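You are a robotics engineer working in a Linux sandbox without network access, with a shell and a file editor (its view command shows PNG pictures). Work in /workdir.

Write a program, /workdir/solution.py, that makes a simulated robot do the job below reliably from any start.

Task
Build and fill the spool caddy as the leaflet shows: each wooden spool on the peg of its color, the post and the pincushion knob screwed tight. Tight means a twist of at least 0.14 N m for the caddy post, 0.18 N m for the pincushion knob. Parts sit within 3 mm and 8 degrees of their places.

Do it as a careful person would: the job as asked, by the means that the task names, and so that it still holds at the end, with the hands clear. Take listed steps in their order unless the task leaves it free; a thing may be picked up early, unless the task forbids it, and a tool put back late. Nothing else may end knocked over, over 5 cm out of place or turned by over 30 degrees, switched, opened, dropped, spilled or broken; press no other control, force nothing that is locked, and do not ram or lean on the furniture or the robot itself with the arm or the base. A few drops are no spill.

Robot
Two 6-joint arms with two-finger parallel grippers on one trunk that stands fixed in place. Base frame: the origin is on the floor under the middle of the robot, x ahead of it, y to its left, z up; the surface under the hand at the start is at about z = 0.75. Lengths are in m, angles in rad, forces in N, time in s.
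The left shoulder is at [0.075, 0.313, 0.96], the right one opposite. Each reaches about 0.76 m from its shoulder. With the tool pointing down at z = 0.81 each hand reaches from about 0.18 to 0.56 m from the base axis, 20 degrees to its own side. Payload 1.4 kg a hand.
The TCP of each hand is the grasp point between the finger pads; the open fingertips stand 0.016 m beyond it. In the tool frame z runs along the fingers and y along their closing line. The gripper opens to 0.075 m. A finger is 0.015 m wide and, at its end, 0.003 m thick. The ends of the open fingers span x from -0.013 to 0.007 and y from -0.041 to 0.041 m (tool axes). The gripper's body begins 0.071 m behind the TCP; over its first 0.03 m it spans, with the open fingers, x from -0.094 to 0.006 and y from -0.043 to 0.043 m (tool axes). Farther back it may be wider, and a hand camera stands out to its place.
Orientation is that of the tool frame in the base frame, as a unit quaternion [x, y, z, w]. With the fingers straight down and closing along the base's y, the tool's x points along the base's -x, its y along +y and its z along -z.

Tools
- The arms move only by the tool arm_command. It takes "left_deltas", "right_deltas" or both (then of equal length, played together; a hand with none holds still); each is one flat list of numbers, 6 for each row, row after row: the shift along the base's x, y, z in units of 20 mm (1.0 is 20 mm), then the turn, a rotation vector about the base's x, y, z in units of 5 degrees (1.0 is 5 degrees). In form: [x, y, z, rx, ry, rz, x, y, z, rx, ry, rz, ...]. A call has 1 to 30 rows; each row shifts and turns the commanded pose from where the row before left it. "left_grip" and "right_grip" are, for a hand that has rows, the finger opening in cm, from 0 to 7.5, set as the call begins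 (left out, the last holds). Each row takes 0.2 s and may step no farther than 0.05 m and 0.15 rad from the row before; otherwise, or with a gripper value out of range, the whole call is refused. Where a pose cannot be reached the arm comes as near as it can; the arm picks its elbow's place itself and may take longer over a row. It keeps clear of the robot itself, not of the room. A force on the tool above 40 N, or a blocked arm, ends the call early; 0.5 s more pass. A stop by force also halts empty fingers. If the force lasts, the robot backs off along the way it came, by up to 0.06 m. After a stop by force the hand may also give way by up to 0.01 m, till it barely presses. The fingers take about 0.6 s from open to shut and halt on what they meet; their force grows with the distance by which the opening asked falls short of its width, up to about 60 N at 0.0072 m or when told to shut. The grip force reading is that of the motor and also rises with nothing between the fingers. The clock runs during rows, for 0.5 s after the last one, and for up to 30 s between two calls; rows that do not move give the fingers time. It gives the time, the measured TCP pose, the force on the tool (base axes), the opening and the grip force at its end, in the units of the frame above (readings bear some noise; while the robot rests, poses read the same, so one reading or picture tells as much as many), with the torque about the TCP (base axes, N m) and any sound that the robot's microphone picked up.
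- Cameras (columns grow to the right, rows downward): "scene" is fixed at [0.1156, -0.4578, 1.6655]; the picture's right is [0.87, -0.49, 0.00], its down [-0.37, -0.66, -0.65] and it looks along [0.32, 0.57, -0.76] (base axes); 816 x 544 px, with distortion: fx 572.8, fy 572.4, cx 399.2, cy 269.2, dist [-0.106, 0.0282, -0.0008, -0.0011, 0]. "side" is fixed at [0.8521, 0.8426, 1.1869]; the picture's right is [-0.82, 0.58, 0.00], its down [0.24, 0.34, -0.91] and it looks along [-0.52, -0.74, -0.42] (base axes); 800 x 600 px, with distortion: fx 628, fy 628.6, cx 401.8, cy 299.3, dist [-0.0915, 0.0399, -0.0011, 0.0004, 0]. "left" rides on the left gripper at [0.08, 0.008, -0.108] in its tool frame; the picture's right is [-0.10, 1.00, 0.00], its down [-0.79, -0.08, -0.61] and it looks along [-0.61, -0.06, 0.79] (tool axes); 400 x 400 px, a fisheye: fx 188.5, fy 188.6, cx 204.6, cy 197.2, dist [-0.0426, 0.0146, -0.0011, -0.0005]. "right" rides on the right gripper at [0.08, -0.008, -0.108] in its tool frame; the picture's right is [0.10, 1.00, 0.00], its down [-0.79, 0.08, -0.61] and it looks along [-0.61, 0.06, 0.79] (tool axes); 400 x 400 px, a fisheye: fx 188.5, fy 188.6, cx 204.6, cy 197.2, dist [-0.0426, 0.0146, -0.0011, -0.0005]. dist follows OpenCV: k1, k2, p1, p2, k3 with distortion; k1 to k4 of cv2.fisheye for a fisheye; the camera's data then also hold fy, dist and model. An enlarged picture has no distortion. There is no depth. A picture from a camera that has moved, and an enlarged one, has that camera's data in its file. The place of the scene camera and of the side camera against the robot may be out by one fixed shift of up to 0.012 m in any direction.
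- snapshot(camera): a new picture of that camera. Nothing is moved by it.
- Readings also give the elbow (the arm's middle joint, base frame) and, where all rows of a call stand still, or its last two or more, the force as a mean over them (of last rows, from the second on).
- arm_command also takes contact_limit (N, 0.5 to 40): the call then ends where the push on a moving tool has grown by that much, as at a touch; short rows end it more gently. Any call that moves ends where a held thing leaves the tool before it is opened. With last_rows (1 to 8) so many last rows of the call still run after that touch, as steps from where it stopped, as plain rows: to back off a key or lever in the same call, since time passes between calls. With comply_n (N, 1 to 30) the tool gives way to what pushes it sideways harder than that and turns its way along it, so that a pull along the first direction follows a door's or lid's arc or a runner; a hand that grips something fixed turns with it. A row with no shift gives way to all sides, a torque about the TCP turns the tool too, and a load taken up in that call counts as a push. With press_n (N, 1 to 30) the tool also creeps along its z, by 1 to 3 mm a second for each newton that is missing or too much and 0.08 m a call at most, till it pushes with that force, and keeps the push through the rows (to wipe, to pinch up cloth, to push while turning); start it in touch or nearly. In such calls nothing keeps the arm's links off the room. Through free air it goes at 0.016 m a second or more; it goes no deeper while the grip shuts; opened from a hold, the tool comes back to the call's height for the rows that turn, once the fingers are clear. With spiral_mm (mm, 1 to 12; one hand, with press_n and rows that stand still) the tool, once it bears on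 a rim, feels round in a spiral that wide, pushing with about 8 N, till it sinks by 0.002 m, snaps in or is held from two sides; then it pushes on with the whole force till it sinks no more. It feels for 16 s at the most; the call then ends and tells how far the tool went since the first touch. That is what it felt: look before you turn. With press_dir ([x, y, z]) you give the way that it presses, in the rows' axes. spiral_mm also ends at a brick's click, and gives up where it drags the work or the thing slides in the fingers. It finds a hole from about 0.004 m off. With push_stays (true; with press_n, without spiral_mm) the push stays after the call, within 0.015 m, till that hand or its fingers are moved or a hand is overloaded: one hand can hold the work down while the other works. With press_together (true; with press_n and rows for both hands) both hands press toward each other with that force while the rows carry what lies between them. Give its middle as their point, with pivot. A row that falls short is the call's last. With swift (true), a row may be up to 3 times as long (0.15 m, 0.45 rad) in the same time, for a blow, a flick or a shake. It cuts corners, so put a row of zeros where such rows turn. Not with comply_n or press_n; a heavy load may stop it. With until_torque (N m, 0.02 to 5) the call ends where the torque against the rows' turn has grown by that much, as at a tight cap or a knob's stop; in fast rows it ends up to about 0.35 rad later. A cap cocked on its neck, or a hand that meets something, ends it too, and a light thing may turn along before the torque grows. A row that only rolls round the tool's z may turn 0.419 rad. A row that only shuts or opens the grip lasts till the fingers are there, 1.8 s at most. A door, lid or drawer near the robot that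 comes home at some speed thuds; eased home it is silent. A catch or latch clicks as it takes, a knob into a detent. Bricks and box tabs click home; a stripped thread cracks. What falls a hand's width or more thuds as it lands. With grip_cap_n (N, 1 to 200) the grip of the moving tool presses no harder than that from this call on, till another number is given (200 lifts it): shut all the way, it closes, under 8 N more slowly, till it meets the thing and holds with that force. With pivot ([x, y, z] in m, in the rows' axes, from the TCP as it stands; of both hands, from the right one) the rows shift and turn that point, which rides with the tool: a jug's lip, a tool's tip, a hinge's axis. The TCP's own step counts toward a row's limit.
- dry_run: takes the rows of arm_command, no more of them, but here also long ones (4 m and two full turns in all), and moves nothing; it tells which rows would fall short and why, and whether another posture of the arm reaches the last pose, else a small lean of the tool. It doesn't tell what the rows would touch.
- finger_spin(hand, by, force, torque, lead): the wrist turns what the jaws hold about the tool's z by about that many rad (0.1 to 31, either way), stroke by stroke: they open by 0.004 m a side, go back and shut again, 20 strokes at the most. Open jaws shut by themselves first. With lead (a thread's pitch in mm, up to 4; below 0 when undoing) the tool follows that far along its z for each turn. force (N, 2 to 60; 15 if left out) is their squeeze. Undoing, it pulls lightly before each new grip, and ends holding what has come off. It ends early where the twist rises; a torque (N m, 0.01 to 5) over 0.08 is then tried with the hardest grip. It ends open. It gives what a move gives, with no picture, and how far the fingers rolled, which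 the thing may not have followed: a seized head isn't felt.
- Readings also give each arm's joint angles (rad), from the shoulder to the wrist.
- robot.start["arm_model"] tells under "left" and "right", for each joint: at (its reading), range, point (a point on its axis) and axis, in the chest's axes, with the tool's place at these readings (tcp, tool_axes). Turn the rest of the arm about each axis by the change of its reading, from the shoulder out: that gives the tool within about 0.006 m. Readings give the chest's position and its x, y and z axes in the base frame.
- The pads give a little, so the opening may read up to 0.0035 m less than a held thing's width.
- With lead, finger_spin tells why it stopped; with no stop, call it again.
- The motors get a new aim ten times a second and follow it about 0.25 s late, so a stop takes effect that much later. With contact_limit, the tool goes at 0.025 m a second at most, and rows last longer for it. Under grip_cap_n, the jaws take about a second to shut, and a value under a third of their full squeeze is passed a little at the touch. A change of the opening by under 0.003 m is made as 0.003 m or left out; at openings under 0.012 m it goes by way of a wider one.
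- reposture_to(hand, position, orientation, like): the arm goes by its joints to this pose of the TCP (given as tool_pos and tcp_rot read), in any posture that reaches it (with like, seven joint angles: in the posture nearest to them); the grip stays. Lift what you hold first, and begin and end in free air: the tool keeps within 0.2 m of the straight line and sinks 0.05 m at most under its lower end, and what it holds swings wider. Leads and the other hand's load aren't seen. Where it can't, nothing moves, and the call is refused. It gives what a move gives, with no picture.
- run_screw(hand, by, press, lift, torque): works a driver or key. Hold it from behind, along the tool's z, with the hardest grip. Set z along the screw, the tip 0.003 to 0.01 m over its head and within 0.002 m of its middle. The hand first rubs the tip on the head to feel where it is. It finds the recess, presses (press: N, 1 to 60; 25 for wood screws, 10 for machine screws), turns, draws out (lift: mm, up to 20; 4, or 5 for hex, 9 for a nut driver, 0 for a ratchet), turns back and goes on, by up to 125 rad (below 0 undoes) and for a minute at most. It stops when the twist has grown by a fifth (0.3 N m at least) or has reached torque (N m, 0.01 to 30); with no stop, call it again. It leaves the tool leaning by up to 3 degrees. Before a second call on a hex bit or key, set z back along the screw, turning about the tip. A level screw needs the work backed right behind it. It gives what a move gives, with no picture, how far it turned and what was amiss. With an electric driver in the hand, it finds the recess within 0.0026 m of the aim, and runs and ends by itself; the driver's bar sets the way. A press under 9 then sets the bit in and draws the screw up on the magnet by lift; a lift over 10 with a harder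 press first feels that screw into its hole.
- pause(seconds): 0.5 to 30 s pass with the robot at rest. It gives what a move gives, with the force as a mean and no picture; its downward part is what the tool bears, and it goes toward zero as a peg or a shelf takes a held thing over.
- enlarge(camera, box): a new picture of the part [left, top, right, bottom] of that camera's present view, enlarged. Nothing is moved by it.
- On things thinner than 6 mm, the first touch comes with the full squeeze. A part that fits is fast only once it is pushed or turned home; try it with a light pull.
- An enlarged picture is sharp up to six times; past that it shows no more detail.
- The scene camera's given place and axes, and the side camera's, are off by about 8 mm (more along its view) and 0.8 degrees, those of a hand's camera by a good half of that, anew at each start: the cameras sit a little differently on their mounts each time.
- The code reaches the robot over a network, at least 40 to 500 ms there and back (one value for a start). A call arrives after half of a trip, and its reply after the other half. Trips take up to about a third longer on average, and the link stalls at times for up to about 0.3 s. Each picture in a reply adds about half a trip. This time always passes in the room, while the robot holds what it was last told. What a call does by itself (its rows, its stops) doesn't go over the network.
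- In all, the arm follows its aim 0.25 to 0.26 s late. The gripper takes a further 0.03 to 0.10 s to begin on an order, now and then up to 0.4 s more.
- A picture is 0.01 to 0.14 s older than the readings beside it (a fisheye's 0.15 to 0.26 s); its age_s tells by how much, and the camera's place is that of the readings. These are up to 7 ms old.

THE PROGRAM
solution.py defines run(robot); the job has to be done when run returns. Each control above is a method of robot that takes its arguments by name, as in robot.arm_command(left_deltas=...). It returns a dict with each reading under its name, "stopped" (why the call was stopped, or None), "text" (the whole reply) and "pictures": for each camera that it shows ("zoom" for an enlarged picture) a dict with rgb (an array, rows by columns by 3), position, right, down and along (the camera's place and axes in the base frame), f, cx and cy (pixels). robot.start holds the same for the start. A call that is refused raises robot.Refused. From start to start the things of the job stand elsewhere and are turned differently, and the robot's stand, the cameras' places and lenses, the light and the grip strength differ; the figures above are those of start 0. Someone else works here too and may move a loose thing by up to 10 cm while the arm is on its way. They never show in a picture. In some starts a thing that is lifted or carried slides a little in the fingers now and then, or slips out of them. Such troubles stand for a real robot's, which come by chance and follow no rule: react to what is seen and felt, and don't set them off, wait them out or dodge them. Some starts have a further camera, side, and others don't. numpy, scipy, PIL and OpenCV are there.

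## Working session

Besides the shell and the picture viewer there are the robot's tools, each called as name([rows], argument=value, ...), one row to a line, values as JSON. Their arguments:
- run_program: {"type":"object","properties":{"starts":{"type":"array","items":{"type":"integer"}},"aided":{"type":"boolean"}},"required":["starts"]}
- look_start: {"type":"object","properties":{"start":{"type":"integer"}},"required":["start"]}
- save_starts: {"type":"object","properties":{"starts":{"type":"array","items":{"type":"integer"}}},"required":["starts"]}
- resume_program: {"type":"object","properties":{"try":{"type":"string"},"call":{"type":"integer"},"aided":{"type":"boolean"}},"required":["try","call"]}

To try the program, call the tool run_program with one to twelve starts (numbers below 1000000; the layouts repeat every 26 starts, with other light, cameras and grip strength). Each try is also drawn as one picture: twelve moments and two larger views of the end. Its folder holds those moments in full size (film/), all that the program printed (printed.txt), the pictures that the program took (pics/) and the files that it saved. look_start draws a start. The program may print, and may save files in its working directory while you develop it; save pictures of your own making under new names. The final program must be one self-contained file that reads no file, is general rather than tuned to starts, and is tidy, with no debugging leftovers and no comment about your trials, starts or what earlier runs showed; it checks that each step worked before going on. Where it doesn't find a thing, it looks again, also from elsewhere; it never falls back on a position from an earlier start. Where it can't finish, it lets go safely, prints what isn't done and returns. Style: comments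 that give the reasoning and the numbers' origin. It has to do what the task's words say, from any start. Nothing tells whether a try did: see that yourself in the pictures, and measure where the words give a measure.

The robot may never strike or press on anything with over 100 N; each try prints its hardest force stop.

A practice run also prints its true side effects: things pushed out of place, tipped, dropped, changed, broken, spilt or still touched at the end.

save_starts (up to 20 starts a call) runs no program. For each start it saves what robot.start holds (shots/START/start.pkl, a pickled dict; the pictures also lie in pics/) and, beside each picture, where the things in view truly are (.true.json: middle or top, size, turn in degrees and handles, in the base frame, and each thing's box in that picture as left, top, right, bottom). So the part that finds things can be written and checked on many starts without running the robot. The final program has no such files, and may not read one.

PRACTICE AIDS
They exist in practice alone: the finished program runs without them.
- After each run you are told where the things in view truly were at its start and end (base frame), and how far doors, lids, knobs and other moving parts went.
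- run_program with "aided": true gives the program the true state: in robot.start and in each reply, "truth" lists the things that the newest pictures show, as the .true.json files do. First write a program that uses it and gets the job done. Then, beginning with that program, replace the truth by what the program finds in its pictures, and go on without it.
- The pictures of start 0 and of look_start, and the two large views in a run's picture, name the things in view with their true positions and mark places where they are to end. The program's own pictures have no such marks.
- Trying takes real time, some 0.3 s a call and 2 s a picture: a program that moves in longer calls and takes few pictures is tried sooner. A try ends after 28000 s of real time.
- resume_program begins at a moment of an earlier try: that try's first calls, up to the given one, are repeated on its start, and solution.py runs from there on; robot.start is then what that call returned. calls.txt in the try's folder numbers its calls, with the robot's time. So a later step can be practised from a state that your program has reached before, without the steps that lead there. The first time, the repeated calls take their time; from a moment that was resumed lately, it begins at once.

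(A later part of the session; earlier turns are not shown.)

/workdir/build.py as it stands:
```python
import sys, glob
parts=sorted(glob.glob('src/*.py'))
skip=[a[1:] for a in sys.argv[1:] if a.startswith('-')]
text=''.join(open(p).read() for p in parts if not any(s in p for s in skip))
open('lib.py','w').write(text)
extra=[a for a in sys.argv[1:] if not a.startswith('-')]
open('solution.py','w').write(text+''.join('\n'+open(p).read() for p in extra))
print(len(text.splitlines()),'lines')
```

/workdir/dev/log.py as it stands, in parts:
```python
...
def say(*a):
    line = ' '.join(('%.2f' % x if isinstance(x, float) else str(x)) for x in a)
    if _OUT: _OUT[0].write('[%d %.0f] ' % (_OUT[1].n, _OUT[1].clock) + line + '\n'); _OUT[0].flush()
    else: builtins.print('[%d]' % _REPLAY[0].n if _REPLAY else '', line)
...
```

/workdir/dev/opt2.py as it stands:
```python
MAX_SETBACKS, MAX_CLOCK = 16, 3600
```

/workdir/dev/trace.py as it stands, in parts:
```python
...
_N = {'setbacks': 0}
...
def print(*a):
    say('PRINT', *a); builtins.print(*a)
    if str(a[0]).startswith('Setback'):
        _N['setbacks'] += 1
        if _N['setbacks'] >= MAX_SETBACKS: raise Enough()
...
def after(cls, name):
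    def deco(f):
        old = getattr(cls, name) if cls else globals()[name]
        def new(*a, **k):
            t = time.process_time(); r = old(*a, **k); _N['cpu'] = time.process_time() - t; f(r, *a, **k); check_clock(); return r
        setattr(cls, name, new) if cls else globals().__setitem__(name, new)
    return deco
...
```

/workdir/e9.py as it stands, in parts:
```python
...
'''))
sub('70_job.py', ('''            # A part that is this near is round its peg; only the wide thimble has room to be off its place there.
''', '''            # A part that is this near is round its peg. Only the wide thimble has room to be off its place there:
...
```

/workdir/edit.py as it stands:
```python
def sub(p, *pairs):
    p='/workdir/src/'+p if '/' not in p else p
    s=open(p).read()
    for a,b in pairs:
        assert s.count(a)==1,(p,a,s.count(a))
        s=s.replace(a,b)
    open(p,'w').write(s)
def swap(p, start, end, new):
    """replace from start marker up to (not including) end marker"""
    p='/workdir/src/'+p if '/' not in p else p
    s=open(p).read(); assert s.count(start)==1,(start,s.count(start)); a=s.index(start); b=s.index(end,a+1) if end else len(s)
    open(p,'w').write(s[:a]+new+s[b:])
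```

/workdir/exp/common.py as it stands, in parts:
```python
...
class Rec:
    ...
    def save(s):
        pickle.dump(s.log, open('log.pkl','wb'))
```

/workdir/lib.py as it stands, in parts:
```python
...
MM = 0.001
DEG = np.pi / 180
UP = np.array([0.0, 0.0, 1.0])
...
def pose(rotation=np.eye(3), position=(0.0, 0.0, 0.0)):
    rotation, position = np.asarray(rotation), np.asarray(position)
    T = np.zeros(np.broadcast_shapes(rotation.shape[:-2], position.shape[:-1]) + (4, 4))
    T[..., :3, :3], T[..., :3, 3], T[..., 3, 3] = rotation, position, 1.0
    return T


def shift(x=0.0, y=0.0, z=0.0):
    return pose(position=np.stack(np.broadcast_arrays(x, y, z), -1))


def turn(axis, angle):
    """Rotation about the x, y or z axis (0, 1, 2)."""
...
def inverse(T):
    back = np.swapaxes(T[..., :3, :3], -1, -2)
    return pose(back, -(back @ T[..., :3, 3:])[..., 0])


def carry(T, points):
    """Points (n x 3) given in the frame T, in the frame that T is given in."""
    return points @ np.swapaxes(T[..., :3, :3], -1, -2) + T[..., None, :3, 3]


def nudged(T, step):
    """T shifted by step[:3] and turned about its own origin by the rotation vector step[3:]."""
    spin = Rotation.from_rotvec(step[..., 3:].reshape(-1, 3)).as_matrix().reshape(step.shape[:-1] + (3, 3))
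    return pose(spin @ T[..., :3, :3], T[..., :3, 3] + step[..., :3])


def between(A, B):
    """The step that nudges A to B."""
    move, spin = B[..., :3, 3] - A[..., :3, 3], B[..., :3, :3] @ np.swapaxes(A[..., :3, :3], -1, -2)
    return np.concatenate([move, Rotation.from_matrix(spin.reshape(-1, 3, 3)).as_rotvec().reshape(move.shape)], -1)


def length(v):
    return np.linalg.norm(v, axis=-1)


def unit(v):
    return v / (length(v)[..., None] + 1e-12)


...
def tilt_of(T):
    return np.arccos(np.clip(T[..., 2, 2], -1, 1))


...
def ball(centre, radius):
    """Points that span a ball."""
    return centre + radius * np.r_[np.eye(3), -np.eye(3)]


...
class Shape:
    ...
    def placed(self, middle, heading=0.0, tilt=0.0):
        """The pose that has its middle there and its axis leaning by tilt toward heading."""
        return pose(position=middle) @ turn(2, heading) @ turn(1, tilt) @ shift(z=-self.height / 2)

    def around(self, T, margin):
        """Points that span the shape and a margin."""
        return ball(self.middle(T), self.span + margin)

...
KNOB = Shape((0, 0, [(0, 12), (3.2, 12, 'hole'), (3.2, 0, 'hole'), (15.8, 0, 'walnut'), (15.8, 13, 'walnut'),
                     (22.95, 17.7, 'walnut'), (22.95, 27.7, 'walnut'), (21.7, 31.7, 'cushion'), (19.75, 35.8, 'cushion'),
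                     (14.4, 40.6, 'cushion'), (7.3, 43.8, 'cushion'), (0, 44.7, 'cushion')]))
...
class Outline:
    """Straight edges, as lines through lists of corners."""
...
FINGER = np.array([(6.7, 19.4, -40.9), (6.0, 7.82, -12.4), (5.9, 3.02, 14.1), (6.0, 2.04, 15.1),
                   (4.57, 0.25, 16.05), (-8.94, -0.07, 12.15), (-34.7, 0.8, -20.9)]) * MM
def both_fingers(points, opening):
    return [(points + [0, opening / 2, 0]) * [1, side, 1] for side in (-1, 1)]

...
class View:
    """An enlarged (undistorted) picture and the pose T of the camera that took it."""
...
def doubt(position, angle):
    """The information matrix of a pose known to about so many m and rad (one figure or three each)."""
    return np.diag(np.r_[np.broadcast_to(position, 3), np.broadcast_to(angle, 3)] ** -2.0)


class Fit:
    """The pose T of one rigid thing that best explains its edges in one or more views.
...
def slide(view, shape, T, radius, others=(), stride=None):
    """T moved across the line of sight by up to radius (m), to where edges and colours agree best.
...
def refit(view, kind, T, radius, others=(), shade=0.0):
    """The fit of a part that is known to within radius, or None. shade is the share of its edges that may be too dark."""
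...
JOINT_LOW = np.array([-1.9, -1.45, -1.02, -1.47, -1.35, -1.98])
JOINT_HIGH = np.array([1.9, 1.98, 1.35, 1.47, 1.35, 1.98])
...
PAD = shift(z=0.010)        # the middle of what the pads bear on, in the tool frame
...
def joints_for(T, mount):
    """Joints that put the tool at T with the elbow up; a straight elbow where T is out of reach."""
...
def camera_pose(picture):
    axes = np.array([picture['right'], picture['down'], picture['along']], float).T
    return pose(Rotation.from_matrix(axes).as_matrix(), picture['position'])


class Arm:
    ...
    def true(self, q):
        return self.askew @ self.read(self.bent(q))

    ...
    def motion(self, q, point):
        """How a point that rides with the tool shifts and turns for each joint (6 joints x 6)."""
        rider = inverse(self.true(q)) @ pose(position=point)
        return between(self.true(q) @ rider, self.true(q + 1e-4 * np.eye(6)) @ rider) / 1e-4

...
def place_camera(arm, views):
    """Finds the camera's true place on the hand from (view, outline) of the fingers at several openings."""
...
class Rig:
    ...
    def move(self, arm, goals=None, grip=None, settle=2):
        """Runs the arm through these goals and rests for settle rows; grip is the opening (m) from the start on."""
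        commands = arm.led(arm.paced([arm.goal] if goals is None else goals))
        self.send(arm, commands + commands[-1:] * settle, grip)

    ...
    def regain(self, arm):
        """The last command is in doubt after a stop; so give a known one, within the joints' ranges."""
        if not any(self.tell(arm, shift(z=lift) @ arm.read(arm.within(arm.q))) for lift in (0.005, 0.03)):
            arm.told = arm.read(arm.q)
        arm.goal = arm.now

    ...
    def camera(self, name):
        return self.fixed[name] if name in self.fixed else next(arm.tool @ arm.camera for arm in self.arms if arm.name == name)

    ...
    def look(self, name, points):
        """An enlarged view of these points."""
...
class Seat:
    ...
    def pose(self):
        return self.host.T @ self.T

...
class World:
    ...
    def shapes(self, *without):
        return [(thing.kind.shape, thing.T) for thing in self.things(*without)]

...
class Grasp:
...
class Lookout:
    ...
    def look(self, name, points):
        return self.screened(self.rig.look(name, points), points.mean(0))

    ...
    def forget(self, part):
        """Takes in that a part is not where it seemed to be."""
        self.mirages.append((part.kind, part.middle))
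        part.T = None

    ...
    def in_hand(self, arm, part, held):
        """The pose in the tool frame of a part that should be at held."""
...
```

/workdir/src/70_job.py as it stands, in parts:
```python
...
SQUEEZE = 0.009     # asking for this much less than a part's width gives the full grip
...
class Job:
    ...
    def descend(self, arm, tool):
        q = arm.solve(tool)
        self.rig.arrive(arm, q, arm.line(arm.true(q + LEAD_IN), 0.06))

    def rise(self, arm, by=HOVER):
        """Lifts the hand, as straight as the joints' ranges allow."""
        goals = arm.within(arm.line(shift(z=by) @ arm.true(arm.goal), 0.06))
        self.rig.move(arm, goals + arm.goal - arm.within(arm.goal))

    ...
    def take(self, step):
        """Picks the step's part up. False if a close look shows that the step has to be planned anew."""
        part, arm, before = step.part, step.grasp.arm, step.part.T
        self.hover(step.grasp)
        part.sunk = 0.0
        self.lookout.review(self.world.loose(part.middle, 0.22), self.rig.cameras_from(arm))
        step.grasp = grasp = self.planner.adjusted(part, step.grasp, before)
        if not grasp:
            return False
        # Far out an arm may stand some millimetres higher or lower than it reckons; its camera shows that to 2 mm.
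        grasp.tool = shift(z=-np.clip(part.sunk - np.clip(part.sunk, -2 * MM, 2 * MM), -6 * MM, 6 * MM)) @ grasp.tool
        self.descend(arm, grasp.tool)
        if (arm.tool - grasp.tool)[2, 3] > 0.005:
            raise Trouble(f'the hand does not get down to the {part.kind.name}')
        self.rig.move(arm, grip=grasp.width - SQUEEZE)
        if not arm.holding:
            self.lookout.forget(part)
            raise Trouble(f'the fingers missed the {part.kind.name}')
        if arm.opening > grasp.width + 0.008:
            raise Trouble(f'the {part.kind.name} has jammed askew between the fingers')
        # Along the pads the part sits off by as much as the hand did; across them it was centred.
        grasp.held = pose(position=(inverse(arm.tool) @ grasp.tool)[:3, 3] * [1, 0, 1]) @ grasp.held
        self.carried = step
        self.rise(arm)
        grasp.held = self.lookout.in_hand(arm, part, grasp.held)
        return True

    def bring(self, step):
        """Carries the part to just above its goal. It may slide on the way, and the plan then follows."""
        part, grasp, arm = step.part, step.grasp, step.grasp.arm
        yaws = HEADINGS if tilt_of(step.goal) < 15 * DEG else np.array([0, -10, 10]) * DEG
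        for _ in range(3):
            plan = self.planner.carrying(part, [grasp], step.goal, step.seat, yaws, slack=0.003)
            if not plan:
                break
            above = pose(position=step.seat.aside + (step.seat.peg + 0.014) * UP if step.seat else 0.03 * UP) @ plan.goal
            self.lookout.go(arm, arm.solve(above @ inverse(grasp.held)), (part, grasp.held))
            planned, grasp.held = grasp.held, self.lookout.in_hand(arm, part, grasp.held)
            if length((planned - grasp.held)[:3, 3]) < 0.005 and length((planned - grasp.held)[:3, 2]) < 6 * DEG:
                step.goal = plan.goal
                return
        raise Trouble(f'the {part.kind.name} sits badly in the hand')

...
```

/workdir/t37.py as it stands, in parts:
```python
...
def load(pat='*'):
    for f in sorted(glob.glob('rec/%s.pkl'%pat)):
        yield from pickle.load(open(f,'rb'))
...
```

```bash
cd /workdir && cat > t96.py <<'E'
import json,cv2,numpy as np,pickle
from lib import *
from PIL import Image
np.set_printoptions(precision=1,suppress=True,linewidth=200)
out=dict(pickle.load(open('runs/040_start400/out.pkl','rb')))
def toolof(r): return pose(Rotation.from_quat(r['right_tcp_rot']).as_matrix(), r['right_tool_pos'])
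t0=toolof(out['start']); t1=toolof(out['grip'])
cam_read=inverse(t0)@camera_pose(out['right']['pictures']['right'])
class A: pass
arm=A(); arm.camera_read=cam_read; arm.name='right'
views=[(View(out[k]['pictures']['zoom'],cam_read),Outline(*both_fingers(FINGER,o))) for k,o in (('zoom2',0.0296),('zoom',0.0595))]
place_camera(arm,views); print('camera',between(cam_read,arm.camera)*1e3)
for k,t,truth in (('zoom',t0,[745,-172]),('zoom2',t1,[743,-167])):
    v=View(out[k]['pictures']['zoom'],t@arm.camera)
    near=(t@PAD)[:3,3]-0.012*UP
    G,_=slide(v,KNOB,KNOB.placed(near,0,0),0.025)
    f=Fit([(v,KNOB)],G,doubt(0.02,0.15),reaches=(20,14,10,6,4,2.5,2))
    up=f.T[:3,2]; rel=lambda p:(p-f.T[:3,3])
    d=unit(t[:3,2]-up*(t[:3,2]@up))
    tip=carry(t,np.array([[0.004,0,0.016],[-0.009,0,0.012]]))
    print(k,'sup %.2f'%f.support,'tilt %.1f'%(tilt_of(f.T)/DEG),'pitch %.1f'%(np.arccos(-t[:3,2]@up)/DEG),'pad up %.1f fwd %.1f'%(rel((t@PAD)[:3,3])@up*1e3,rel((t@PAD)[:3,3])@d*1e3),'tips',rel(tip)@up*1e3,rel(tip)@d*1e3,'cam up %.1f fwd %.1f'%(rel(v.eye)@up*1e3,rel(v.eye)@d*1e3))
    print(' q',joints_for(t,np.array([0.06,-0.3,0.96]))*100, JOINT_LOW)
E
python3 t96.py; grep -n "def hand_balls" -B12 -A22 src/55_world.py; grep -n "def clearances" -A18 src/55_world.py; grep -n "def solids" -A22 src/55_world.py | head -70; grep -n "def arrive" -A40 src/50_rig.py
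```

```text
camera [ 0.1  2.   5.9  4.2 -8.9 -5.7]
zoom sup 0.72 tilt 6.4 pitch 64.3 pad up 42.9 fwd 1.4 tips [36.7 50.2] [5.  7.1] cam up 20.2 fwd -134.3
 q [ 19.5 141.3 -92.2   4.9  -4.1  -4.2] [-1.9 -1.4 -1.  -1.5 -1.4 -2. ]
zoom2 sup 0.73 tilt 6.5 pitch 65.7 pad up 48.0 fwd 5.9 tips [41.9 55.4] [ 9.7 11.4] cam up 21.8 fwd -129.1
 q [ 19.2 142.1 -93.9   3.4  -3.3  -4.8] [-1.9 -1.4 -1.  -1.5 -1.4 -2. ]
67:def clearances(arm, tools, balls, solids, within):
68-    """The same for an arm at these tool poses: its forearm, its wrist, and the balls that ride with the tool."""
69-    forearm, wrist = arm.askew @ np.array(links(arm.posture(tools), arm.mount)[2:4])
70-    return np.min([gaps(*body, solids, within) for body in ((forearm, FOREARM_BALLS), (wrist, WRIST_BALLS), (tools, balls))], 0)
71-
72-
73-def solids_of(kind, T):
74-    return [(T @ shift(x, y, (low + high) / 2), (r, (high - low) / 2)) for x, y, r, low, high in np.array(kind.bulk) * MM]
75-
76-
77-def balls_of(kind, T):
78-    """A part as rings of balls, in the frame that T is given in."""
79-    bulk = np.array(kind.bulk) * MM
80-    piece, level, around = grid(np.arange(len(bulk)), [0, 0.5, 1], np.arange(8) * np.pi / 4)
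81-    x, y, r, low, high = bulk[piece].T
82-    return np.c_[carry(T, np.c_[x + 0.9 * r * np.cos(around), y + 0.9 * r * np.sin(around), low + level * (high - low)]), 0.1 * r]
83-
84-
85-class World:
73:def solids_of(kind, T):
74-    return [(T @ shift(x, y, (low + high) / 2), (r, (high - low) / 2)) for x, y, r, low, high in np.array(kind.bulk) * MM]
75-
76-
77-def balls_of(kind, T):
78-    """A part as rings of balls, in the frame that T is given in."""
79-    bulk = np.array(kind.bulk) * MM
80-    piece, level, around = grid(np.arange(len(bulk)), [0, 0.5, 1], np.arange(8) * np.pi / 4)
81-    x, y, r, low, high = bulk[piece].T
82-    return np.c_[carry(T, np.c_[x + 0.9 * r * np.cos(around), y + 0.9 * r * np.sin(around), low + level * (high - low)]), 0.1 * r]
83-
84-
85-class World:
86-    def __init__(self):
87-        self.base = base = Thing(BASE_KIND)
88-        # The base slips on the table at about 0.2 N m, and 0.055 N m later for each newton on it. Turned
89-        # until it slips under these pushes, either thread gets about 0.35 N m, twice what is asked.
90-        self.post = Thing(POST_KIND, [Seat(base, shift(z=0.02), 0.0138)], thread=0.003, press=3.0)
91-        self.tier = tier = Thing(TIER_KIND, [Seat(base, shift(z=0.0997), 0.0299)])
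92-        self.knob = Thing(KNOB_KIND, [Seat(tier, shift(z=0.0177), 0.0122)], thread=0.006, press=2.0)
93-        spools = [Thing(SPOOL_KINDS[colour], [Seat(base, shift(*PEGS[colour] * MM, 0.0201), 0.0293)])
94-                  for colour in ('green', 'yellow', 'orange', 'red', 'white', 'purple', 'blue')]
95-        # A bobbin on its pin is 6 mm from the knob, and a whole move may stray by as much.
--
158:    def solids(self, *without):
159-        """All that a hand has to miss. Tops count 1 mm low, since a fingertip may graze them."""
160-        solids = [(shift(z=TABLE - 0.501), (2.0, 2.0, 0.5)),
161-                  (shift(z=TABLE), (0.15, 0.5, 0.24)),      # the beam that the arms stand on
162-                  (shift(y=1.2), (2.0, 0.5, 2.0)), (shift(y=-1.2), (2.0, 0.5, 2.0))]        # furniture beside the table
163-        solids += [(shift(0.06, y, TABLE), (0.15, 0.105)) for y in (-0.3, 0.3)]        # the robot keeps its hands this far from its shoulders
164-        for board, half in self.boards:
165-            solids.append((board, (half, half, BOARD_HEIGHT - MM)))
166-            # The pins are too small to be told from afar, so all four sides are taken to have them.
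167-            solids += [(board @ turn(2, side * np.pi / 2) @ pin, (0.003, 0.006)) for side in range(4) for pin in BOARD_PINS if half > 0.1]
168-        if self.leaflet is not None:
169-            solids.append((self.leaflet @ SHEET @ shift(z=-0.01), SHEET_HALF + [0.002, 0.002, 0.011]))
170-            solids.append((self.leaflet @ SHEET @ shift(z=-0.1), (0.15, 0.16, 0.1)))        # its props
171-        return solids + [solid for thing in self.things(*without) for solid in solids_of(thing.kind, thing.T)]
172-
173-    def settled(self, kind, T, eye):
174-        """A part's measured pose, put right by what is known: it stands straight and on the ground."""
175-        shape, axis = kind.shape, T[:3, 2] * (-1 if kind.either_end and T[2, 2] < 0 else 1)
176-        tilt, middle = np.arccos(np.clip(axis[2], -1, 1)), shape.middle(T)
177-        T = shape.placed(middle, yaw_of(T)) if tilt < 7 * DEG else shape.placed(middle, heading_of(axis), tilt)
178-        rims, (distance, height) = carry(T, shape.rims), (length(eye - middle), (eye - middle)[2])
179-        # One picture tells the distance to about 1 % from close by and 4 % from a metre off, and a camera's
180-        # height is known to 1.5 mm. Each gives way in its measure.
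98:    def arrive(self, arm, q, before=(), grip=None):
99-        """Goes through the goals in before and comes to rest at q, by the lead-in. A stretched arm takes 2 s to calm down."""
100-        via = q + LEAD_IN
101-        goals = [*before, *arm.sweep(via, before[-1] if len(before) else None), via, *np.linspace(via, q, 4)[1:]]
102-        self.move(arm, goals, grip, settle=10 if q[2] < JOINT_LOW[2] + 0.15 else 2)
103-
104-    def cameras_from(self, arm):
105-        """All cameras, this arm's first."""
106-        return sorted(self.cameras, key=lambda name: name != arm.name)
107-
108-    def camera(self, name):
109-        return self.fixed[name] if name in self.fixed else next(arm.tool @ arm.camera for arm in self.arms if arm.name == name)
110-
111-    def enlarge(self, name, T, points):
112-        """An enlarged picture that holds these points, from the camera now at T."""
113-        local = carry(inverse(T), points)
114-        slopes = np.clip(local[:, :2] / np.maximum(local[:, 2:], 0.02), -1.3, 1.3)
115-        (x0, y0), (x1, y1) = slopes.min(0), slopes.max(0)
116-        corners = raw_pixels(self.lenses[name], np.array([(x0, y0), (x0, y1), (x1, y0), (x1, y1)]))
117-        size = np.array(self.lenses[name]['rgb'].shape[1::-1])
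118-        low = np.clip([corners[:2, 0].max(), corners[::2, 1].max()], 0, size)
119-        high = np.clip([corners[2:, 0].min(), corners[1::2, 1].min()], 0, size)
120-        half = np.maximum(high - low, size / 5.5) / 2       # past six times a picture only gets blurred
121-        middle = np.clip((low + high) / 2, half, size - half)
122-        box = [int(round(edge)) for edge in np.r_[middle - half, middle + half]]
123-        return self.robot.enlarge(camera=name, box=box)['pictures']['zoom']
124-
125-    def look(self, name, points):
126-        """An enlarged view of these points."""
127-        picture = self.enlarge(name, self.camera(name), points)
128-        for arm in self.arms:
129-            if arm.name == name:
130-                # The picture's pose is a finer and later reading of the joints than the last reply.
131-                arm.q = joints_for(camera_pose(picture) @ inverse(arm.camera_read), arm.mount)
132-        return self.masked(name, picture, points.mean(0))
133-
134-    def masked(self, name, picture, point):
135-        """A view from the camera as it now stands, with the arms masked where they are in front of point."""
136-        view = View(picture, self.camera(name))
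137-        for arm in self.arms:
138-            for piece in arm.hulls()[:2] if arm.name == name else arm.hulls():
```

```bash
cd /workdir && sed -n 1,97p src/50_rig.py; sed -n 171,215p src/40_arm.py; grep -n "^def refit" -A16 src/35_finding.py; grep -n "JOINT_LOW, JOINT_HIGH\|^JOINT" -B2 -A1 src/40_arm.py | head -20; cat edit.py
```

```text
# ---------------------------------------------------------------------------------------------
# The robot as a whole: moving and taking pictures.
# ---------------------------------------------------------------------------------------------

def raw_pixels(lens, slopes):
    """Where rays with these slopes (x/z, y/z) fall in a camera's own, distorted picture."""
    r = np.maximum(length(slopes), 1e-9)[:, None]
    k = lens.get('dist', np.zeros(2))
    angle = np.arctan(r) if lens.get('model') == 'fisheye' else np.minimum(r, 1.2)
    return slopes / r * angle * (1 + k[0] * angle ** 2 + k[1] * angle ** 4) * lens['f'] + [lens['cx'], lens['cy']]


class Rig:
    def __init__(self, robot):
        self.robot, self.clock = robot, robot.start['clock']
        self.arms = [Arm(name, robot.start) for name in ('left', 'right')]
        self.lenses = robot.start['pictures']
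        self.fixed = {name: camera_pose(lens) for name, lens in self.lenses.items() if name in ('scene', 'side')}
        self.cameras = [name for name in ('scene', 'left', 'right', 'side') if name in self.lenses]

    def call(self, tool, **arguments):
        try:
            reply = getattr(self.robot, tool)(**arguments)
        except self.robot.Refused as refusal:
            raise Trouble(f'{tool} was refused: {refusal}') from refusal
        self.clock = reply['clock']
        for arm in self.arms:
            arm.note(reply)
        return reply

    def send(self, arm, commands, grip=None):
        rows = arm.rows(commands)
        if grip is not None:
            arm.grip = float(np.clip(grip, 0, WIDEST))
        for part in np.array_split(rows, (len(rows) + 29) // 30):
            order = {arm.name + '_deltas': part.ravel().tolist()}
            if grip is not None:
                order[arm.name + '_grip'], grip = 100 * arm.grip, None
            reply = self.call('arm_command', **order)
            if reply['stopped'] or 'out of reach' in reply['text']:
                self.regain(arm)
                if reply['stopped'] or np.abs(rows).max() > 0.05:       # an arm that was only to stay put is still in its place
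                    raise Trouble(f"the {arm.name} arm was stopped: {reply['stopped'] or 'it cannot go on that way'}")

    def move(self, arm, goals=None, grip=None, settle=2):
        """Runs the arm through these goals and rests for settle rows; grip is the opening (m) from the start on."""
        commands = arm.led(arm.paced([arm.goal] if goals is None else goals))
        self.send(arm, commands + commands[-1:] * settle, grip)

    def jog(self, arm, change, rows=1, free=False):
        """Moves only the joints that are to change. All are left at ease, so that friction holds them.

        Friction and load differ with arm and posture, so a jog through free air corrects the lead for the next.
        """
        way = np.sign(change)
        goal = arm.q + change + (way - arm.way) * np.abs(way) * PLAY
        pushes = np.linspace(goal - change, goal, rows + 1)[1:] + lead(goal, way) + arm.bias + way * arm.stiction
        self.fumble(arm, [*pushes, pushes[-1], pushes[-1], goal + lead(goal, 0) + arm.bias])
        if free:
            short = np.clip(goal - arm.q, -0.012, 0.012) * np.abs(way)
            arm.bias = np.clip(arm.bias + 0.22 * short, -0.012, 0.012)
            arm.stiction = np.clip(arm.stiction + 0.13 * short * way, -0.004, 0.006)

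    def wiggle(self, arm, point, force):
        """Presses straight down at a riding point, while a side push of a third of that goes once round.

        A bore that friction holds on its peg's chamfer, or jams lower down, slides home under this.
        """
        around = heading_of(arm.mount - point) + np.arange(8) // 2 * np.pi / 2
        pushes = force * np.r_[[-UP], 0.37 * np.c_[np.cos(around), np.sin(around), 0 * around] - UP, [-UP, -UP]]
        sinking = lead(arm.q, np.array([0, 1, 1, 0.5, 0, 0]))
        self.fumble(arm, [arm.pushing(arm.q, point, push) + sinking for push in pushes])
        self.jog(arm, np.zeros(6))

    def fumble(self, arm, commands):
        """Sends commands that move the joints so little that only the readings tell how the gears then bear."""
        before = arm.q
        self.send(arm, commands)
        arm.way = np.clip(arm.way + (arm.q - before) / PLAY, -1, 1)
        arm.goal = arm.now

    def tell(self, arm, T):
        """Gives the command T outright, for later rows to count from. False if the robot will not take it."""
        with suppress(Trouble):
            self.call('reposture_to', hand=arm.name, position=T[:3, 3].tolist(), orientation=Rotation.from_matrix(T[:3, :3]).as_quat().tolist())
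            arm.told = T
            return True
        return False

    def regain(self, arm):
        """The last command is in doubt after a stop; so give a known one, within the joints' ranges."""
        if not any(self.tell(arm, shift(z=lift) @ arm.read(arm.within(arm.q))) for lift in (0.005, 0.03)):
            arm.told = arm.read(arm.q)
        arm.goal = arm.now

    def within(self, q):
        """The joints q, brought into range. As the elbow is bent, shoulder and wrist go along to keep the hand's height."""
        return np.clip(q + np.maximum(JOINT_LOW[2] - q[..., 2:3], 0) * [0, -0.5, 1, -0.5, 0, 0], JOINT_LOW, JOINT_HIGH)

    def motion(self, q, point):
        """How a point that rides with the tool shifts and turns for each joint (6 joints x 6)."""
        rider = inverse(self.true(q)) @ pose(position=point)
        return between(self.true(q) @ rider, self.true(q + 1e-4 * np.eye(6)) @ rider) / 1e-4

    def slant(self, point):
        """The way that a riding point takes when the shoulder alone lifts it, for each metre of height."""
        way = self.motion(self.now, point)[1, :3]
        return way / way[2]

    def share(self, point, step, exact):
        """Changes of the joints that come nearest to this step of a riding point, each part as exact as given."""
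        effect = self.motion(self.now, point).T / exact[:, None]
        return np.linalg.solve(effect.T @ effect + np.eye(6) / 0.04 ** 2, effect.T @ (step / exact))

    def pushing(self, q, point, force):
        """The joints q, overdrawn so that the springs push with this force at a riding point."""
        return q + self.motion(q, point)[:, :3] @ force / STIFFNESS

    def hulls(self):
        """Convex pieces that hold the arm as it stands, fingers first."""
        frames = self.askew @ np.array(links(self.bent(self.now), self.mount))
        root = np.array([(7, 27, -59), (7, 20, -71), (7, 0, -71), (-96, 0, -71), (-96, 0, -57), (-96, 20, -57)]) * MM
        pieces = [carry(frames[6], finger) for finger in both_fingers(np.r_[FINGER, root], self.opening)]
        around = np.arange(16) * np.pi / 4
        body = np.c_[-0.044 + 0.052 * np.cos(around), 0.052 * np.sin(around), np.repeat([-0.071, -0.19], 8)]
        camera = np.r_[ball(self.camera[:3, 3], 0.025), ball(-0.11 * UP, 0.015)]
        wrist = np.vstack([ball(lump[:3], 1.25 * lump[3]) for lump in WRIST_BALLS])
        joints = [ball(frame[:3, 3], 0.065) for frame in frames[[0, 2, 3, 4]]]
        pieces += [np.r_[a, b] for a, b in zip(joints, joints[1:])]
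        return pieces + [carry(frames[3], wrist), carry(frames[6], body), carry(frames[6], camera)]

    def line(self, T, speed=0.08, start=None):
        """Goals, one a row (0.2 s), that take the tool straight to T."""
        begin = self.true(self.goal) if start is None else start
        step = between(begin, T)
        count = int(max(length(step[:3]) / speed, length(step[3:]) / (5 * speed)) / 0.2) + 1
        return self.solve(nudged(begin, np.arange(1, count + 1)[:, None] / count * step))

    def sweep(self, q, start=None):
        """Goals that take the joints evenly to q, at the pace that a row allows."""
161:def refit(view, kind, T, radius, others=(), shade=0.0):
162-    """The fit of a part that is known to within radius, or None. shade is the share of its edges that may be too dark."""
163-    T, _ = slide(view, kind.shape, T, radius, others)
164-    fit = Fit([(view, kind.shape)], T, doubt(0.006, 0.1), others)
165-    # Seen side on, all rims of a spool's end fall on one line, and any straight edge would pass for them.
166-    edged = fit.seen > 15 and fit.support > (1 - shade) * kind.support and (shade or fit.weakest > 0.5 * kind.support)
167-    if edged and coloured(view, kind.shape, fit.T, [kind.colour], others):
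168-        return fit if shade or kind.colour != 'white' or rimmed(view, kind.shape, fit.T, others) else None
169-    return None
170-
171-
172-def best_fit(*fits):
173-    return max(filter(None, fits), key=lambda fit: fit.support, default=None)
174-
175-
176-def recognise(view, kind, near, radius, others=()):
177-    """The fit of a part that stands, lies or leans with its middle within radius of near, or None."""
--
204:def refit_held(view, kind, T, tool, others=()):
205-    """The fit of a held part, or None. It may have slid in the fingers, swung about the line between them, or stayed askew."""
206-    best, pad = refit(view, kind, T, 5 * MM, others, HAND_SHADE), tool @ PAD
207-    for axis, most in (pad[:3, 1], 90), (unit(np.cross(pad[:3, 1], T[:3, 2])), 30):
208-        if not best or best.support < kind.support + 0.15:
209-            swung = nudged(pad, np.arange(-most, most + 1, 7.5)[:, None] * DEG * np.r_[0, 0, 0, axis]) @ inverse(pad) @ T
210-            guess, _ = max((slide(view, kind.shape, guess, 0.012, others, stride=3) for guess in swung), key=lambda trial: trial[1])
211-            fit = refit(view, kind, guess, 2 * MM, others, HAND_SHADE)
212-            # Among so many guesses one may fit highlights and shadows by chance, so it has to be clearly better.
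213-            if fit and (not best or fit.support > best.support + 0.1):
214-                best = fit
215-    return best
216-
217-
218-def register(view, shape, T, radius, others=()):
219-    """Corrects the view's pose so that it shows the shape at T. Gives that correction, or None if it is not there."""
220-    before = view.T
10-# The arm's ranges less a margin. The elbow stays 18 degrees short of straight: near full
11-# stretch the robot's own solver hunts, and the hand wanders by centimetres.
12:JOINT_LOW = np.array([-1.9, -1.45, -1.02, -1.47, -1.35, -1.98])
13:JOINT_HIGH = np.array([1.9, 1.98, 1.35, 1.47, 1.35, 1.98])
14-# Friction and play make a joint stop short, by an amount that repeats only if it always arrives
--
167-    def margin(self, q):
168-        """How far (rad) the tightest joint is inside its range."""
169:        return np.minimum(q - JOINT_LOW, JOINT_HIGH - q).min(-1)
170-
171-    def within(self, q):
172-        """The joints q, brought into range. As the elbow is bent, shoulder and wrist go along to keep the hand's height."""
173:        return np.clip(q + np.maximum(JOINT_LOW[2] - q[..., 2:3], 0) * [0, -0.5, 1, -0.5, 0, 0], JOINT_LOW, JOINT_HIGH)
174-
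def sub(p, *pairs):
    p='/workdir/src/'+p if '/' not in p else p
    s=open(p).read()
    for a,b in pairs:
        assert s.count(a)==1,(p,a,s.count(a))
        s=s.replace(a,b)
    open(p,'w').write(s)
def swap(p, start, end, new):
    """replace from start marker up to (not including) end marker"""
    p='/workdir/src/'+p if '/' not in p else p
    s=open(p).read(); assert s.count(start)==1,(start,s.count(start)); a=s.index(start); b=s.index(end,a+1) if end else len(s)
    open(p,'w').write(s[:a]+new+s[b:])
```

```bash
cd /workdir && cp -r src bak/src_c19_before && PYTHONPATH=. python3 - <<'E'
from edit import *
sub('70_job.py',
("""        self.rig.move(arm, grip=grasp.width - SQUEEZE)
        if not arm.holding:
            self.lookout.forget(part)
""","""        self.rig.move(arm, grip=grasp.width - SQUEEZE)
        if not arm.holding and tilt_of(part.T) < 15 * DEG:
            self.grip_lower(part, grasp)
        if not arm.holding:
            self.lookout.forget(part)
"""),
("""    def bring(self, step):
""",'''    def grip_lower(self, part, grasp):
        """Grips anew if the fingers have shut above a standing part's grip.

        A hand that lies flat may come to rest on its camera while the pads are still too high. So it
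        nods: the pads go down and the camera keeps its height.
        """
        arm, kind, others = grasp.arm, part.kind, self.world.shapes(part)
        height = max(grip[0] for grip in kind.grips) * MM
        self.rig.move(arm, grip=grasp.opening)
        for nods in range(4):
            fit = refit(self.lookout.look(arm.name, kind.shape.around(part.T, 0.025)), kind, part.T, 0.015, others)
            if not fit:
                return
            pad = (arm.tool @ PAD)[:3, 3]
            miss = (fit.T @ shift(z=height))[:3, 3] - pad
            if length(miss) > 0.025:
                return
            if miss[2] > -3 * MM or nods == 3:
                break
            rates = np.c_[arm.motion(arm.now, pad)[:, :3], arm.motion(arm.now, self.rig.camera(arm.name)[:3, 3])[:, 2]]
            # Reach may run out first, so the pads' height counts double; the last term keeps the joints near where they are.
            q = least_squares(lambda q: np.r_[((q - arm.now) @ rates - np.r_[miss, 0]) * [1, 1, 2, 2], 0.01 * (q - arm.now)] / MM,
                              np.clip(arm.now, JOINT_LOW + 0.03, JOINT_HIGH - 0.03), bounds=(JOINT_LOW + 0.015, JOINT_HIGH - 0.015)).x
            self.descend(arm, arm.true(q))
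        grasp.tool, grasp.held = arm.tool, inverse(arm.tool) @ fit.T
        self.rig.move(arm, grip=grasp.width - SQUEEZE)

    def bring(self, step):
'''))
E
cat > dev/x22.py <<'E'
@after(None, 'refit')
def _(r, view, kind, T, *a):
    arm = _N['job'].rig.arms[1]
    if r: say('   refit sup %.2f' % r.support, 'pad in part', (inverse(r.T) @ arm.tool @ PAD)[2, 3] * 1000, 'off', ((arm.tool @ PAD - r.T)[:3, 3] * 1000), 'cam', (inverse(r.T) @ arm.tool @ arm.camera)[2, 3] * 1000, 'tilt', tilt_of(r.T) / DEG, 'pitch', np.arccos(-arm.tool[:3, 2] @ r.T[:3, 2]) / DEG, 'q', arm.q * 100, arm.force, arm.moment)
    else: say('   refit none')
@logged
def run(robot):
    start = dict(robot.start); start['pictures'] = {}
    for c in ('scene', 'side', 'left', 'right'): start['pictures'].update(robot.snapshot(camera=c)['pictures'])
    robot.start = start
    job = _N['job'] = Job(robot); rig, world = job.rig, job.world; arm = rig.arms[1]
    arm.camera = nudged(arm.camera_read, np.array([0.1, 2., 5.9, 4.2, -8.9, -5.7]) * 1e-3)
    arm.askew = nudged(pose(position=arm.mount) @ turn(1, -0.02), np.zeros(6)) @ pose(position=-arm.mount)
    arm.offset[3] = OFF3
    arm.goal = arm.now; rig.regain(arm)
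    view = rig.look('right', ball((arm.tool @ PAD)[:3, 3] - 0.015 * UP, 0.05))
    G, _ = slide(view, KNOB, KNOB.placed((arm.tool @ PAD)[:3, 3] - 0.012 * UP, 0, 0), 0.025)
    f = Fit([(view, KNOB)], G, doubt(0.02, 0.15), reaches=(20, 14, 10, 6, 4, 2.5, 2))
    say('knob', f.T[:3, 3] * 1000, tilt_of(f.T) / DEG, f.support)
    part = world.knob; part.T = shift(*f.T[:2, 3], f.T[2, 3] + 0.006)
    tool = arm.true(arm.goal)
    grasp = Grasp(arm, tool, inverse(tool) @ part.T, 0.0459, 0.06, 0.0)
    job.descend(arm, tool)
    rig.move(arm, grip=grasp.width - SQUEEZE); say('first', arm.holding, arm.opening)
    if not arm.holding: job.grip_lower(part, grasp)
    say('second', arm.holding, arm.opening * 1000)
    rig.look('right', ball((arm.tool @ PAD)[:3, 3] - 0.015 * UP, 0.05))
    job.rise(arm)
    say('up', arm.holding, arm.opening * 1000)
    held = job.lookout.in_hand(arm, part, grasp.held)
    say(robot.truth)
OFF3 = -0.07
E
python3 build.py dev/log.py dev/trace.py dev/opt2.py dev/x22.py
```

```text
2524 lines
```

resume_program(try="039_start400", call=593, aided=true)

```text
start 400: the program ran to its end; ended at 999 s after 14 calls; force stops 0; side effects: none; picture: runs/041_start400/film.png
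truly, at the start (base frame, m): caddy base middle [0.544, 0.101, 0.775], turned -98.0 degrees; green wooden spool middle [0.515, 0.408, 0.779], turned -172.0 degrees; white wooden spool middle [0.47, 0.315, 0.779], turned 180.0 degrees; red wooden spool middle [0.317, 0.155, 0.77], turned -33.0 degrees; purple wooden spool middle [0.446, 0.373, 0.779], turned -63.0 degrees; yellow wooden spool middle [0.53, 0.315, 0.779], turned 180.0 degrees; blue wooden spool middle [0.572, 0.45, 0.77], turned 71.0 degrees; orange wooden spool middle [0.298, 0.418, 0.77], turned 97.0 degrees; upper caddy tier middle [0.498, -0.105, 0.769], turned -90.0 degrees; pink-wound steel bobbin middle [0.465, -0.205, 0.765], turned 180.0 degrees; pink-wound steel bobbin middle [0.515, -0.205, 0.765], turned 180.0 degrees; pink-wound steel bobbin middle [0.323, 0.015, 0.756], turned 67.0 degrees; brass thimble middle [0.63, -0.332, 0.761], turned 3.0 degrees; caddy post middle [0.303, 0.216, 0.764], turned -43.0 degrees; pincushion knob middle [0.745, -0.172, 0.772], turned 64.0 degrees; spool board middle [0.53, 0.315, 0.754], turned -90.0 degrees
truly, at the end (base frame, m): caddy base middle [0.534, 0.102, 0.775], turned 137.0 degrees; green wooden spool middle [0.473, 0.078, 0.79], turned 148.0 degrees; white wooden spool middle [0.6, 0.096, 0.79], turned 157.0 degrees; red wooden spool middle [0.579, 0.15, 0.79], turned 26.0 degrees; purple wooden spool middle [0.571, 0.046, 0.79], turned -45.0 degrees; yellow wooden spool middle [0.477, 0.135, 0.79], turned 158.0 degrees; blue wooden spool middle [0.514, 0.038, 0.79], turned 28.0 degrees; orange wooden spool middle [0.525, 0.167, 0.79], turned 93.0 degrees; upper caddy tier middle [0.534, 0.102, 0.861], turned -43.0 degrees; pink-wound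 steel bobbin middle [0.466, -0.206, 0.765], turned -180.0 degrees; pink-wound steel bobbin middle [0.516, -0.205, 0.765], turned -180.0 degrees; pink-wound steel bobbin middle [0.323, 0.015, 0.756], turned 67.0 degrees; brass thimble middle [0.63, -0.332, 0.761], turned 3.0 degrees; caddy post middle [0.534, 0.102, 0.825], turned 72.0 degrees; pincushion knob middle [0.745, -0.17, 0.772], turned 64.0 degrees; bobbin board middle [0.54, -0.145, 0.758], turned -90.0 degrees
Traceback (most recent call last):
  File "solution.py", line 2553, in run
    try: main(r)
         ~~~~^^^
  File "solution.py", line 2730, in run
    held = job.lookout.in_hand(arm, part, grasp.held)
  File "solution.py", line 2600, in new
    t = time.process_time(); r = old(*a, **k); _N['cpu'] = time.process_time() - t; f(r, *a, **k); check_clock(); return r
                                 ~~~^^^^^^^^^
  File "solution.py", line 2049, in in_hand
    raise Trouble(f'the {part.kind.name} is not to be seen in the hand')
<run_path>.Trouble: the pincushion knob is not to be seen in the hand
```

```bash
cd /workdir; d=$(ls -d runs/04*_start400 | tail -1); echo $d; cut -c1-260 $d/say.txt; ls $d/pics
```

```text
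runs/041_start400
[7 982] knob [ 774.4  -176.69  747.37] 4.17 0.61
[8 987]   down err [-0.53  2.16 -0.73] F [-1.9  1.5  4.8]
[9 989] first False 0.0366
[11 990]    refit sup 0.63 pad in part 44.46 off [ 3.46  2.63 44.34] cam 20.74 tilt 4.14 pitch 64.72 q [ 19.21 142.59 -94.77   5.21  -4.18  -4.62] [-0.6  0.4  3.6] [-0.08  0.3  -0.08]
[12 996]   down err [-4.34 -0.33 -7.33] F [-16.3  -1.7   3.7]
[13 996]    refit none
[13 996] second False 59.50
[15 999] up False 59.50
[15 999] Traceback (most recent call last):
  File "solution.py", line 2553, in run
    try: main(r)
         ~~~~^^^
  File "solution.py", line 2730, in run
    held = job.lookout.in_hand(arm, part, grasp.held)
  File "solution.py", line 2600, in new
    t = time.process_time(); r = old(*a, **k); _N['cpu'] = time.process_time() - t; f(r, *a, **k); check_clock(); return r
                                 ~~~^^^^^^^^^
  File "solution.py", line 2049, in in_hand
    raise Trouble(f'the {part.kind.name} is not to be seen in the hand')
<run_path>.Trouble: the pincushion knob is not to be seen in the hand

[15 999] PRINT Traceback (most recent call last):
  File "solution.py", line 2553, in run
    try: main(r)
         ~~~~^^^
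  File "solution.py", line 2730, in run
    held = job.lookout.in_hand(arm, part, grasp.held)
  File "solution.py", line 2600, in new
    t = time.process_time(); r = old(*a, **k); _N['cpu'] = time.process_time() - t; f(r, *a, **k); check_clock(); return r
                                 ~~~^^^^^^^^^
  File "solution.py", line 2049, in in_hand
    raise Trouble(f'the {part.kind.name} is not to be seen in the hand')
<run_path>.Trouble: the pincushion knob is not to be seen in the hand

[15 999] real time 28.10
649_scene.json
649_scene.png
650_side.json
650_side.png
651_left.json
651_left.png
652_right.json
652_right.png
654_zoom.json
654_zoom.png
658_zoom.json
658_zoom.png
660_zoom.json
660_zoom.png
661_zoom.json
661_zoom.png
```

```bash
cd /workdir && python3 - <<'E'
from PIL import Image
import pickle,numpy as np
from lib import *
np.set_printoptions(precision=1,suppress=True,linewidth=200)
d='runs/041_start400/'
a=[Image.open(d+'pics/'+f).convert('RGB') for f in ('658_zoom.png','660_zoom.png','661_zoom.png')]
M=Image.new('RGB',(1800,600))
for i in range(3): M.paste(a[i].resize((600,600)),(600*i,0))
M.save('v400.png')
f=open(d+'log.pkl','rb')
while True:
    try: n,k,r=pickle.load(f)
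    except EOFError: break
    if 'right_tool_pos' in r:
        T=pose(Rotation.from_quat(r['right_tcp_rot']).as_matrix(), r['right_tool_pos'])
        print(n,T[:3,3]*1e3,joints_for(T,np.array([0.06,-0.3,0.96]))*100,r['right_force'],r['right_moment'],r['stopped'])
E
grep -n "^HAND\|^BOARD\|def hand_balls" -A6 src/*.py | head -70
```

```text
start [ 756.7 -171.   777.8] [ 19.5 141.3 -92.2   4.9  -4.1  -4.2] [0.3, 1.7, 5.0] [-0.15, 0.93, -0.21] None
reposture_to [ 757.2 -169.8  778. ] [ 19.7 141.8 -93.1   5.1  -4.3  -4.1] [9.0, 2.0, 0.1] [0.0, 0.43, -0.03] None
arm_command [ 757.6 -171.9  777.6] [ 19.4 142.4 -94.5   6.3  -4.4  -4. ] [-1.9, 1.5, 4.8] [-0.13, 0.76, -0.19] None
arm_command [ 759.1 -172.5  779.5] [ 19.3 141.8 -93.2   4.4  -3.9  -4.7] [-0.4, 0.0, 2.9] [0.02, 0.11, -0.08] None
arm_command [ 759.5 -172.6  779.3] [ 19.3 142.4 -94.4   5.1  -4.3  -4.6] [-0.6, 0.4, 3.6] [-0.08, 0.3, -0.08] None
arm_command [ 749.6 -174.9  761.5] [ 17.3 144.2 -96.   13.6  15.1 -48.5] [-16.3, -1.7, 3.7] [-0.01, 0.06, -0.09] None
arm_command [ 763.3 -172.3  836.7] [  17.3  138.  -109.4   27.6   15.1  -48.6] [12.5, 3.0, -3.0] [0.04, -0.11, -0.1] None
src/20_shapes.py:191:BOARD_HALVES, BOARD_HEIGHT = (0.095, 0.105), 0.009
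src/20_shapes.py:192:BOARD_PINS = shift(np.array([-0.071, -0.021, 0.029]), -0.059, BOARD_HEIGHT)
src/20_shapes.py-193-
src/20_shapes.py-194-# The leaflet: an A3 sheet that leans back on a stand.
src/20_shapes.py-195-SHEET = shift(z=0.0045) @ turn(1, -60 * DEG) @ shift(x=0.15)      # its middle, from that of its foot
src/20_shapes.py-196-SHEET_HALF = np.array([0.15, 0.21, 0.0])
src/20_shapes.py-197-SHEET_CORNERS = SQUARE * SHEET_HALF
src/20_shapes.py-198-LEAFLET = Outline(carry(SHEET, SHEET_CORNERS))
--
src/35_finding.py:8:HAND_SHADE = 0.35       # the share of a part's edges that the hand's shadow can blot out
src/35_finding.py-9-LEVEL = doubt((0.01, 0.01, 0.002), (0.005, 0.005, 0.05))      # what is known of a thing that stands on the table
src/35_finding.py-10-
src/35_finding.py-11-
src/35_finding.py-12-def level_map(view, image, centre, count, cell, z):
src/35_finding.py-13-    """A picture laid flat on the level z, count cells each way from centre: places, values, in sight."""
src/35_finding.py-14-    steps = np.arange(-count, count + 1) * cell
--
src/40_arm.py:40:def hand_balls(opening):
src/40_arm.py-41-    """The whole hand. Its body is as the task gives it; the camera is a 20 mm cube on a stalk, to one side or the other."""
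src/40_arm.py-42-    z, around = grid([-95, -135], np.arange(8) * np.pi / 4)
src/40_arm.py-43-    body = np.c_[-44 + 28 * np.cos(around), 28 * np.sin(around), z, 24 + 0 * z]
src/40_arm.py-44-    y, corner = grid([-12, 0, 12], np.arange(4) * np.pi / 2 - 7 * DEG)
src/40_arm.py-45-    camera = np.c_[82.4 + 7 * np.cos(corner), y, -111.2 + 7 * np.sin(corner), 6.5 + 0 * y]
src/40_arm.py-46-    stalk = np.linspace((68, 0, -124, 10), (30, 0, -136, 10), 4)
```

View /workdir/v400.png

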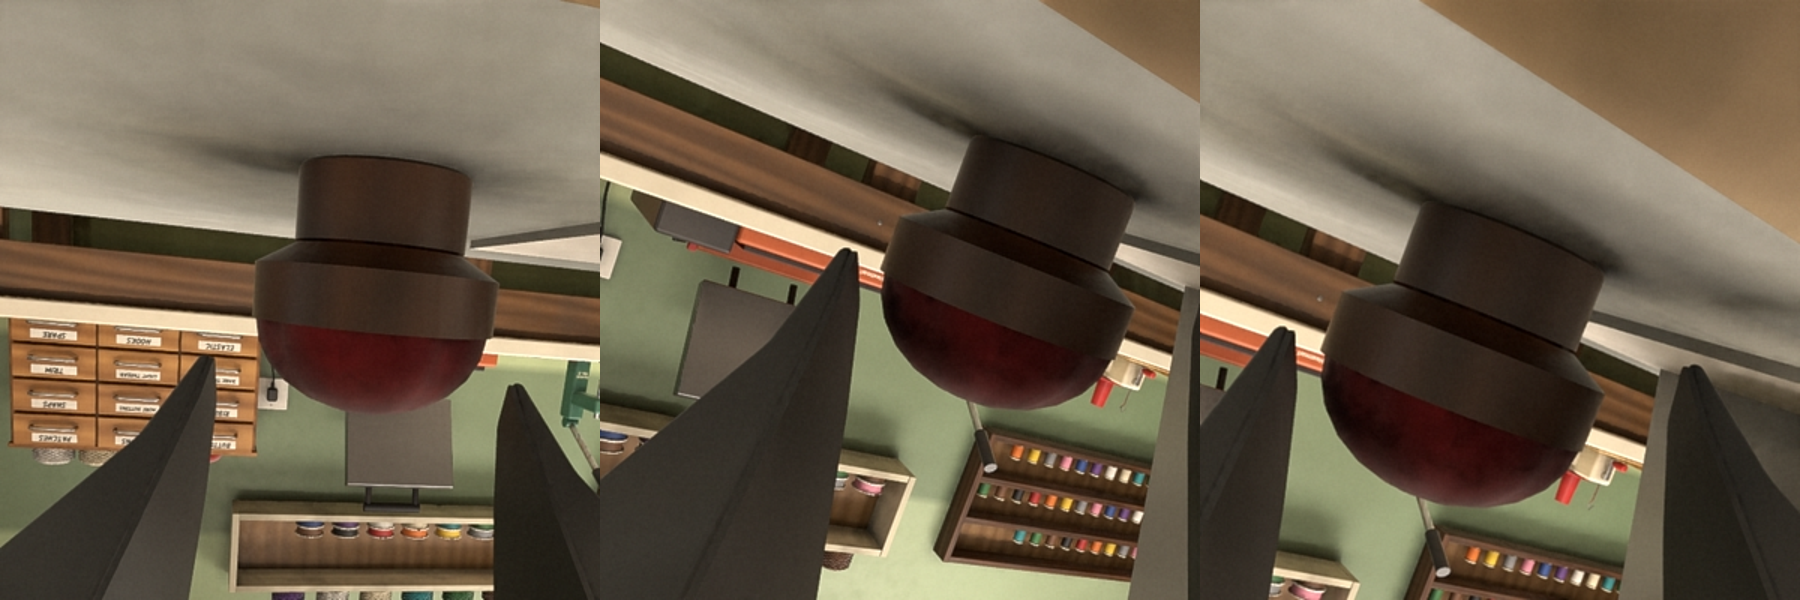

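```bash
cd /workdir && PYTHONPATH=. python3 - <<'E'
from edit import *
swap('70_job.py','    def grip_lower(self, part, grasp):','    def bring(self, step):','''    def grip_lower(self, part, grasp):
        """Grips anew if the fingers have shut above the place where a standing part can be held."""
        arm, kind, T = grasp.arm, part.kind, part.T
        self.rig.move(arm, grip=grasp.opening)
        for nods in range(4):
            fit = refit(self.lookout.look(arm.name, kind.shape.around(T, 0.025)), kind, T, 0.015, self.world.shapes(part))
            if not fit:
                return
            T, pad = fit.T, (arm.tool @ PAD)[:3, 3]
            miss = (T @ shift(z=MM * max(kind.grips)[0]))[:3, 3] - pad
            if length(miss) > 0.025:
                return
            if miss[2] > -3 * MM or nods == 3:
                break
            self.descend(arm, arm.true(arm.nodded(pad, miss)))
        grasp.tool, grasp.held = arm.tool, inverse(arm.tool) @ T
        self.rig.move(arm, grip=grasp.width - SQUEEZE)

''')
sub('40_arm.py',("    def pushing(self, q, point, force):",'''    def nodded(self, point, step):
        """The joints that come nearest to this shift of a riding point while the camera keeps its height.

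        A hand that lies flat may rest on its camera, so it can sink only by nodding. The two outer joints stay, and the
        heights count double, since the reach may run out first.
        """
        now, camera = self.now, (self.tool @ self.camera)[:3, 3]
        rates = np.c_[self.motion(now, point)[:4, :3], self.motion(now, camera)[:4, 2]]
        low, high = JOINT_LOW[:4] + 0.015, JOINT_HIGH[:4] - 0.015
        best = least_squares(lambda q: ((q - now[:4]) @ rates - np.r_[step, 0]) * [1, 1, 2, 2] / MM, np.clip(now[:4], low, high), bounds=(low, high))
        return np.r_[best.x, now[4:]]

    def pushing(self, q, point, force):'''))
E
python3 build.py dev/log.py dev/trace.py dev/opt2.py dev/x22.py
```

```text
2527 lines
```

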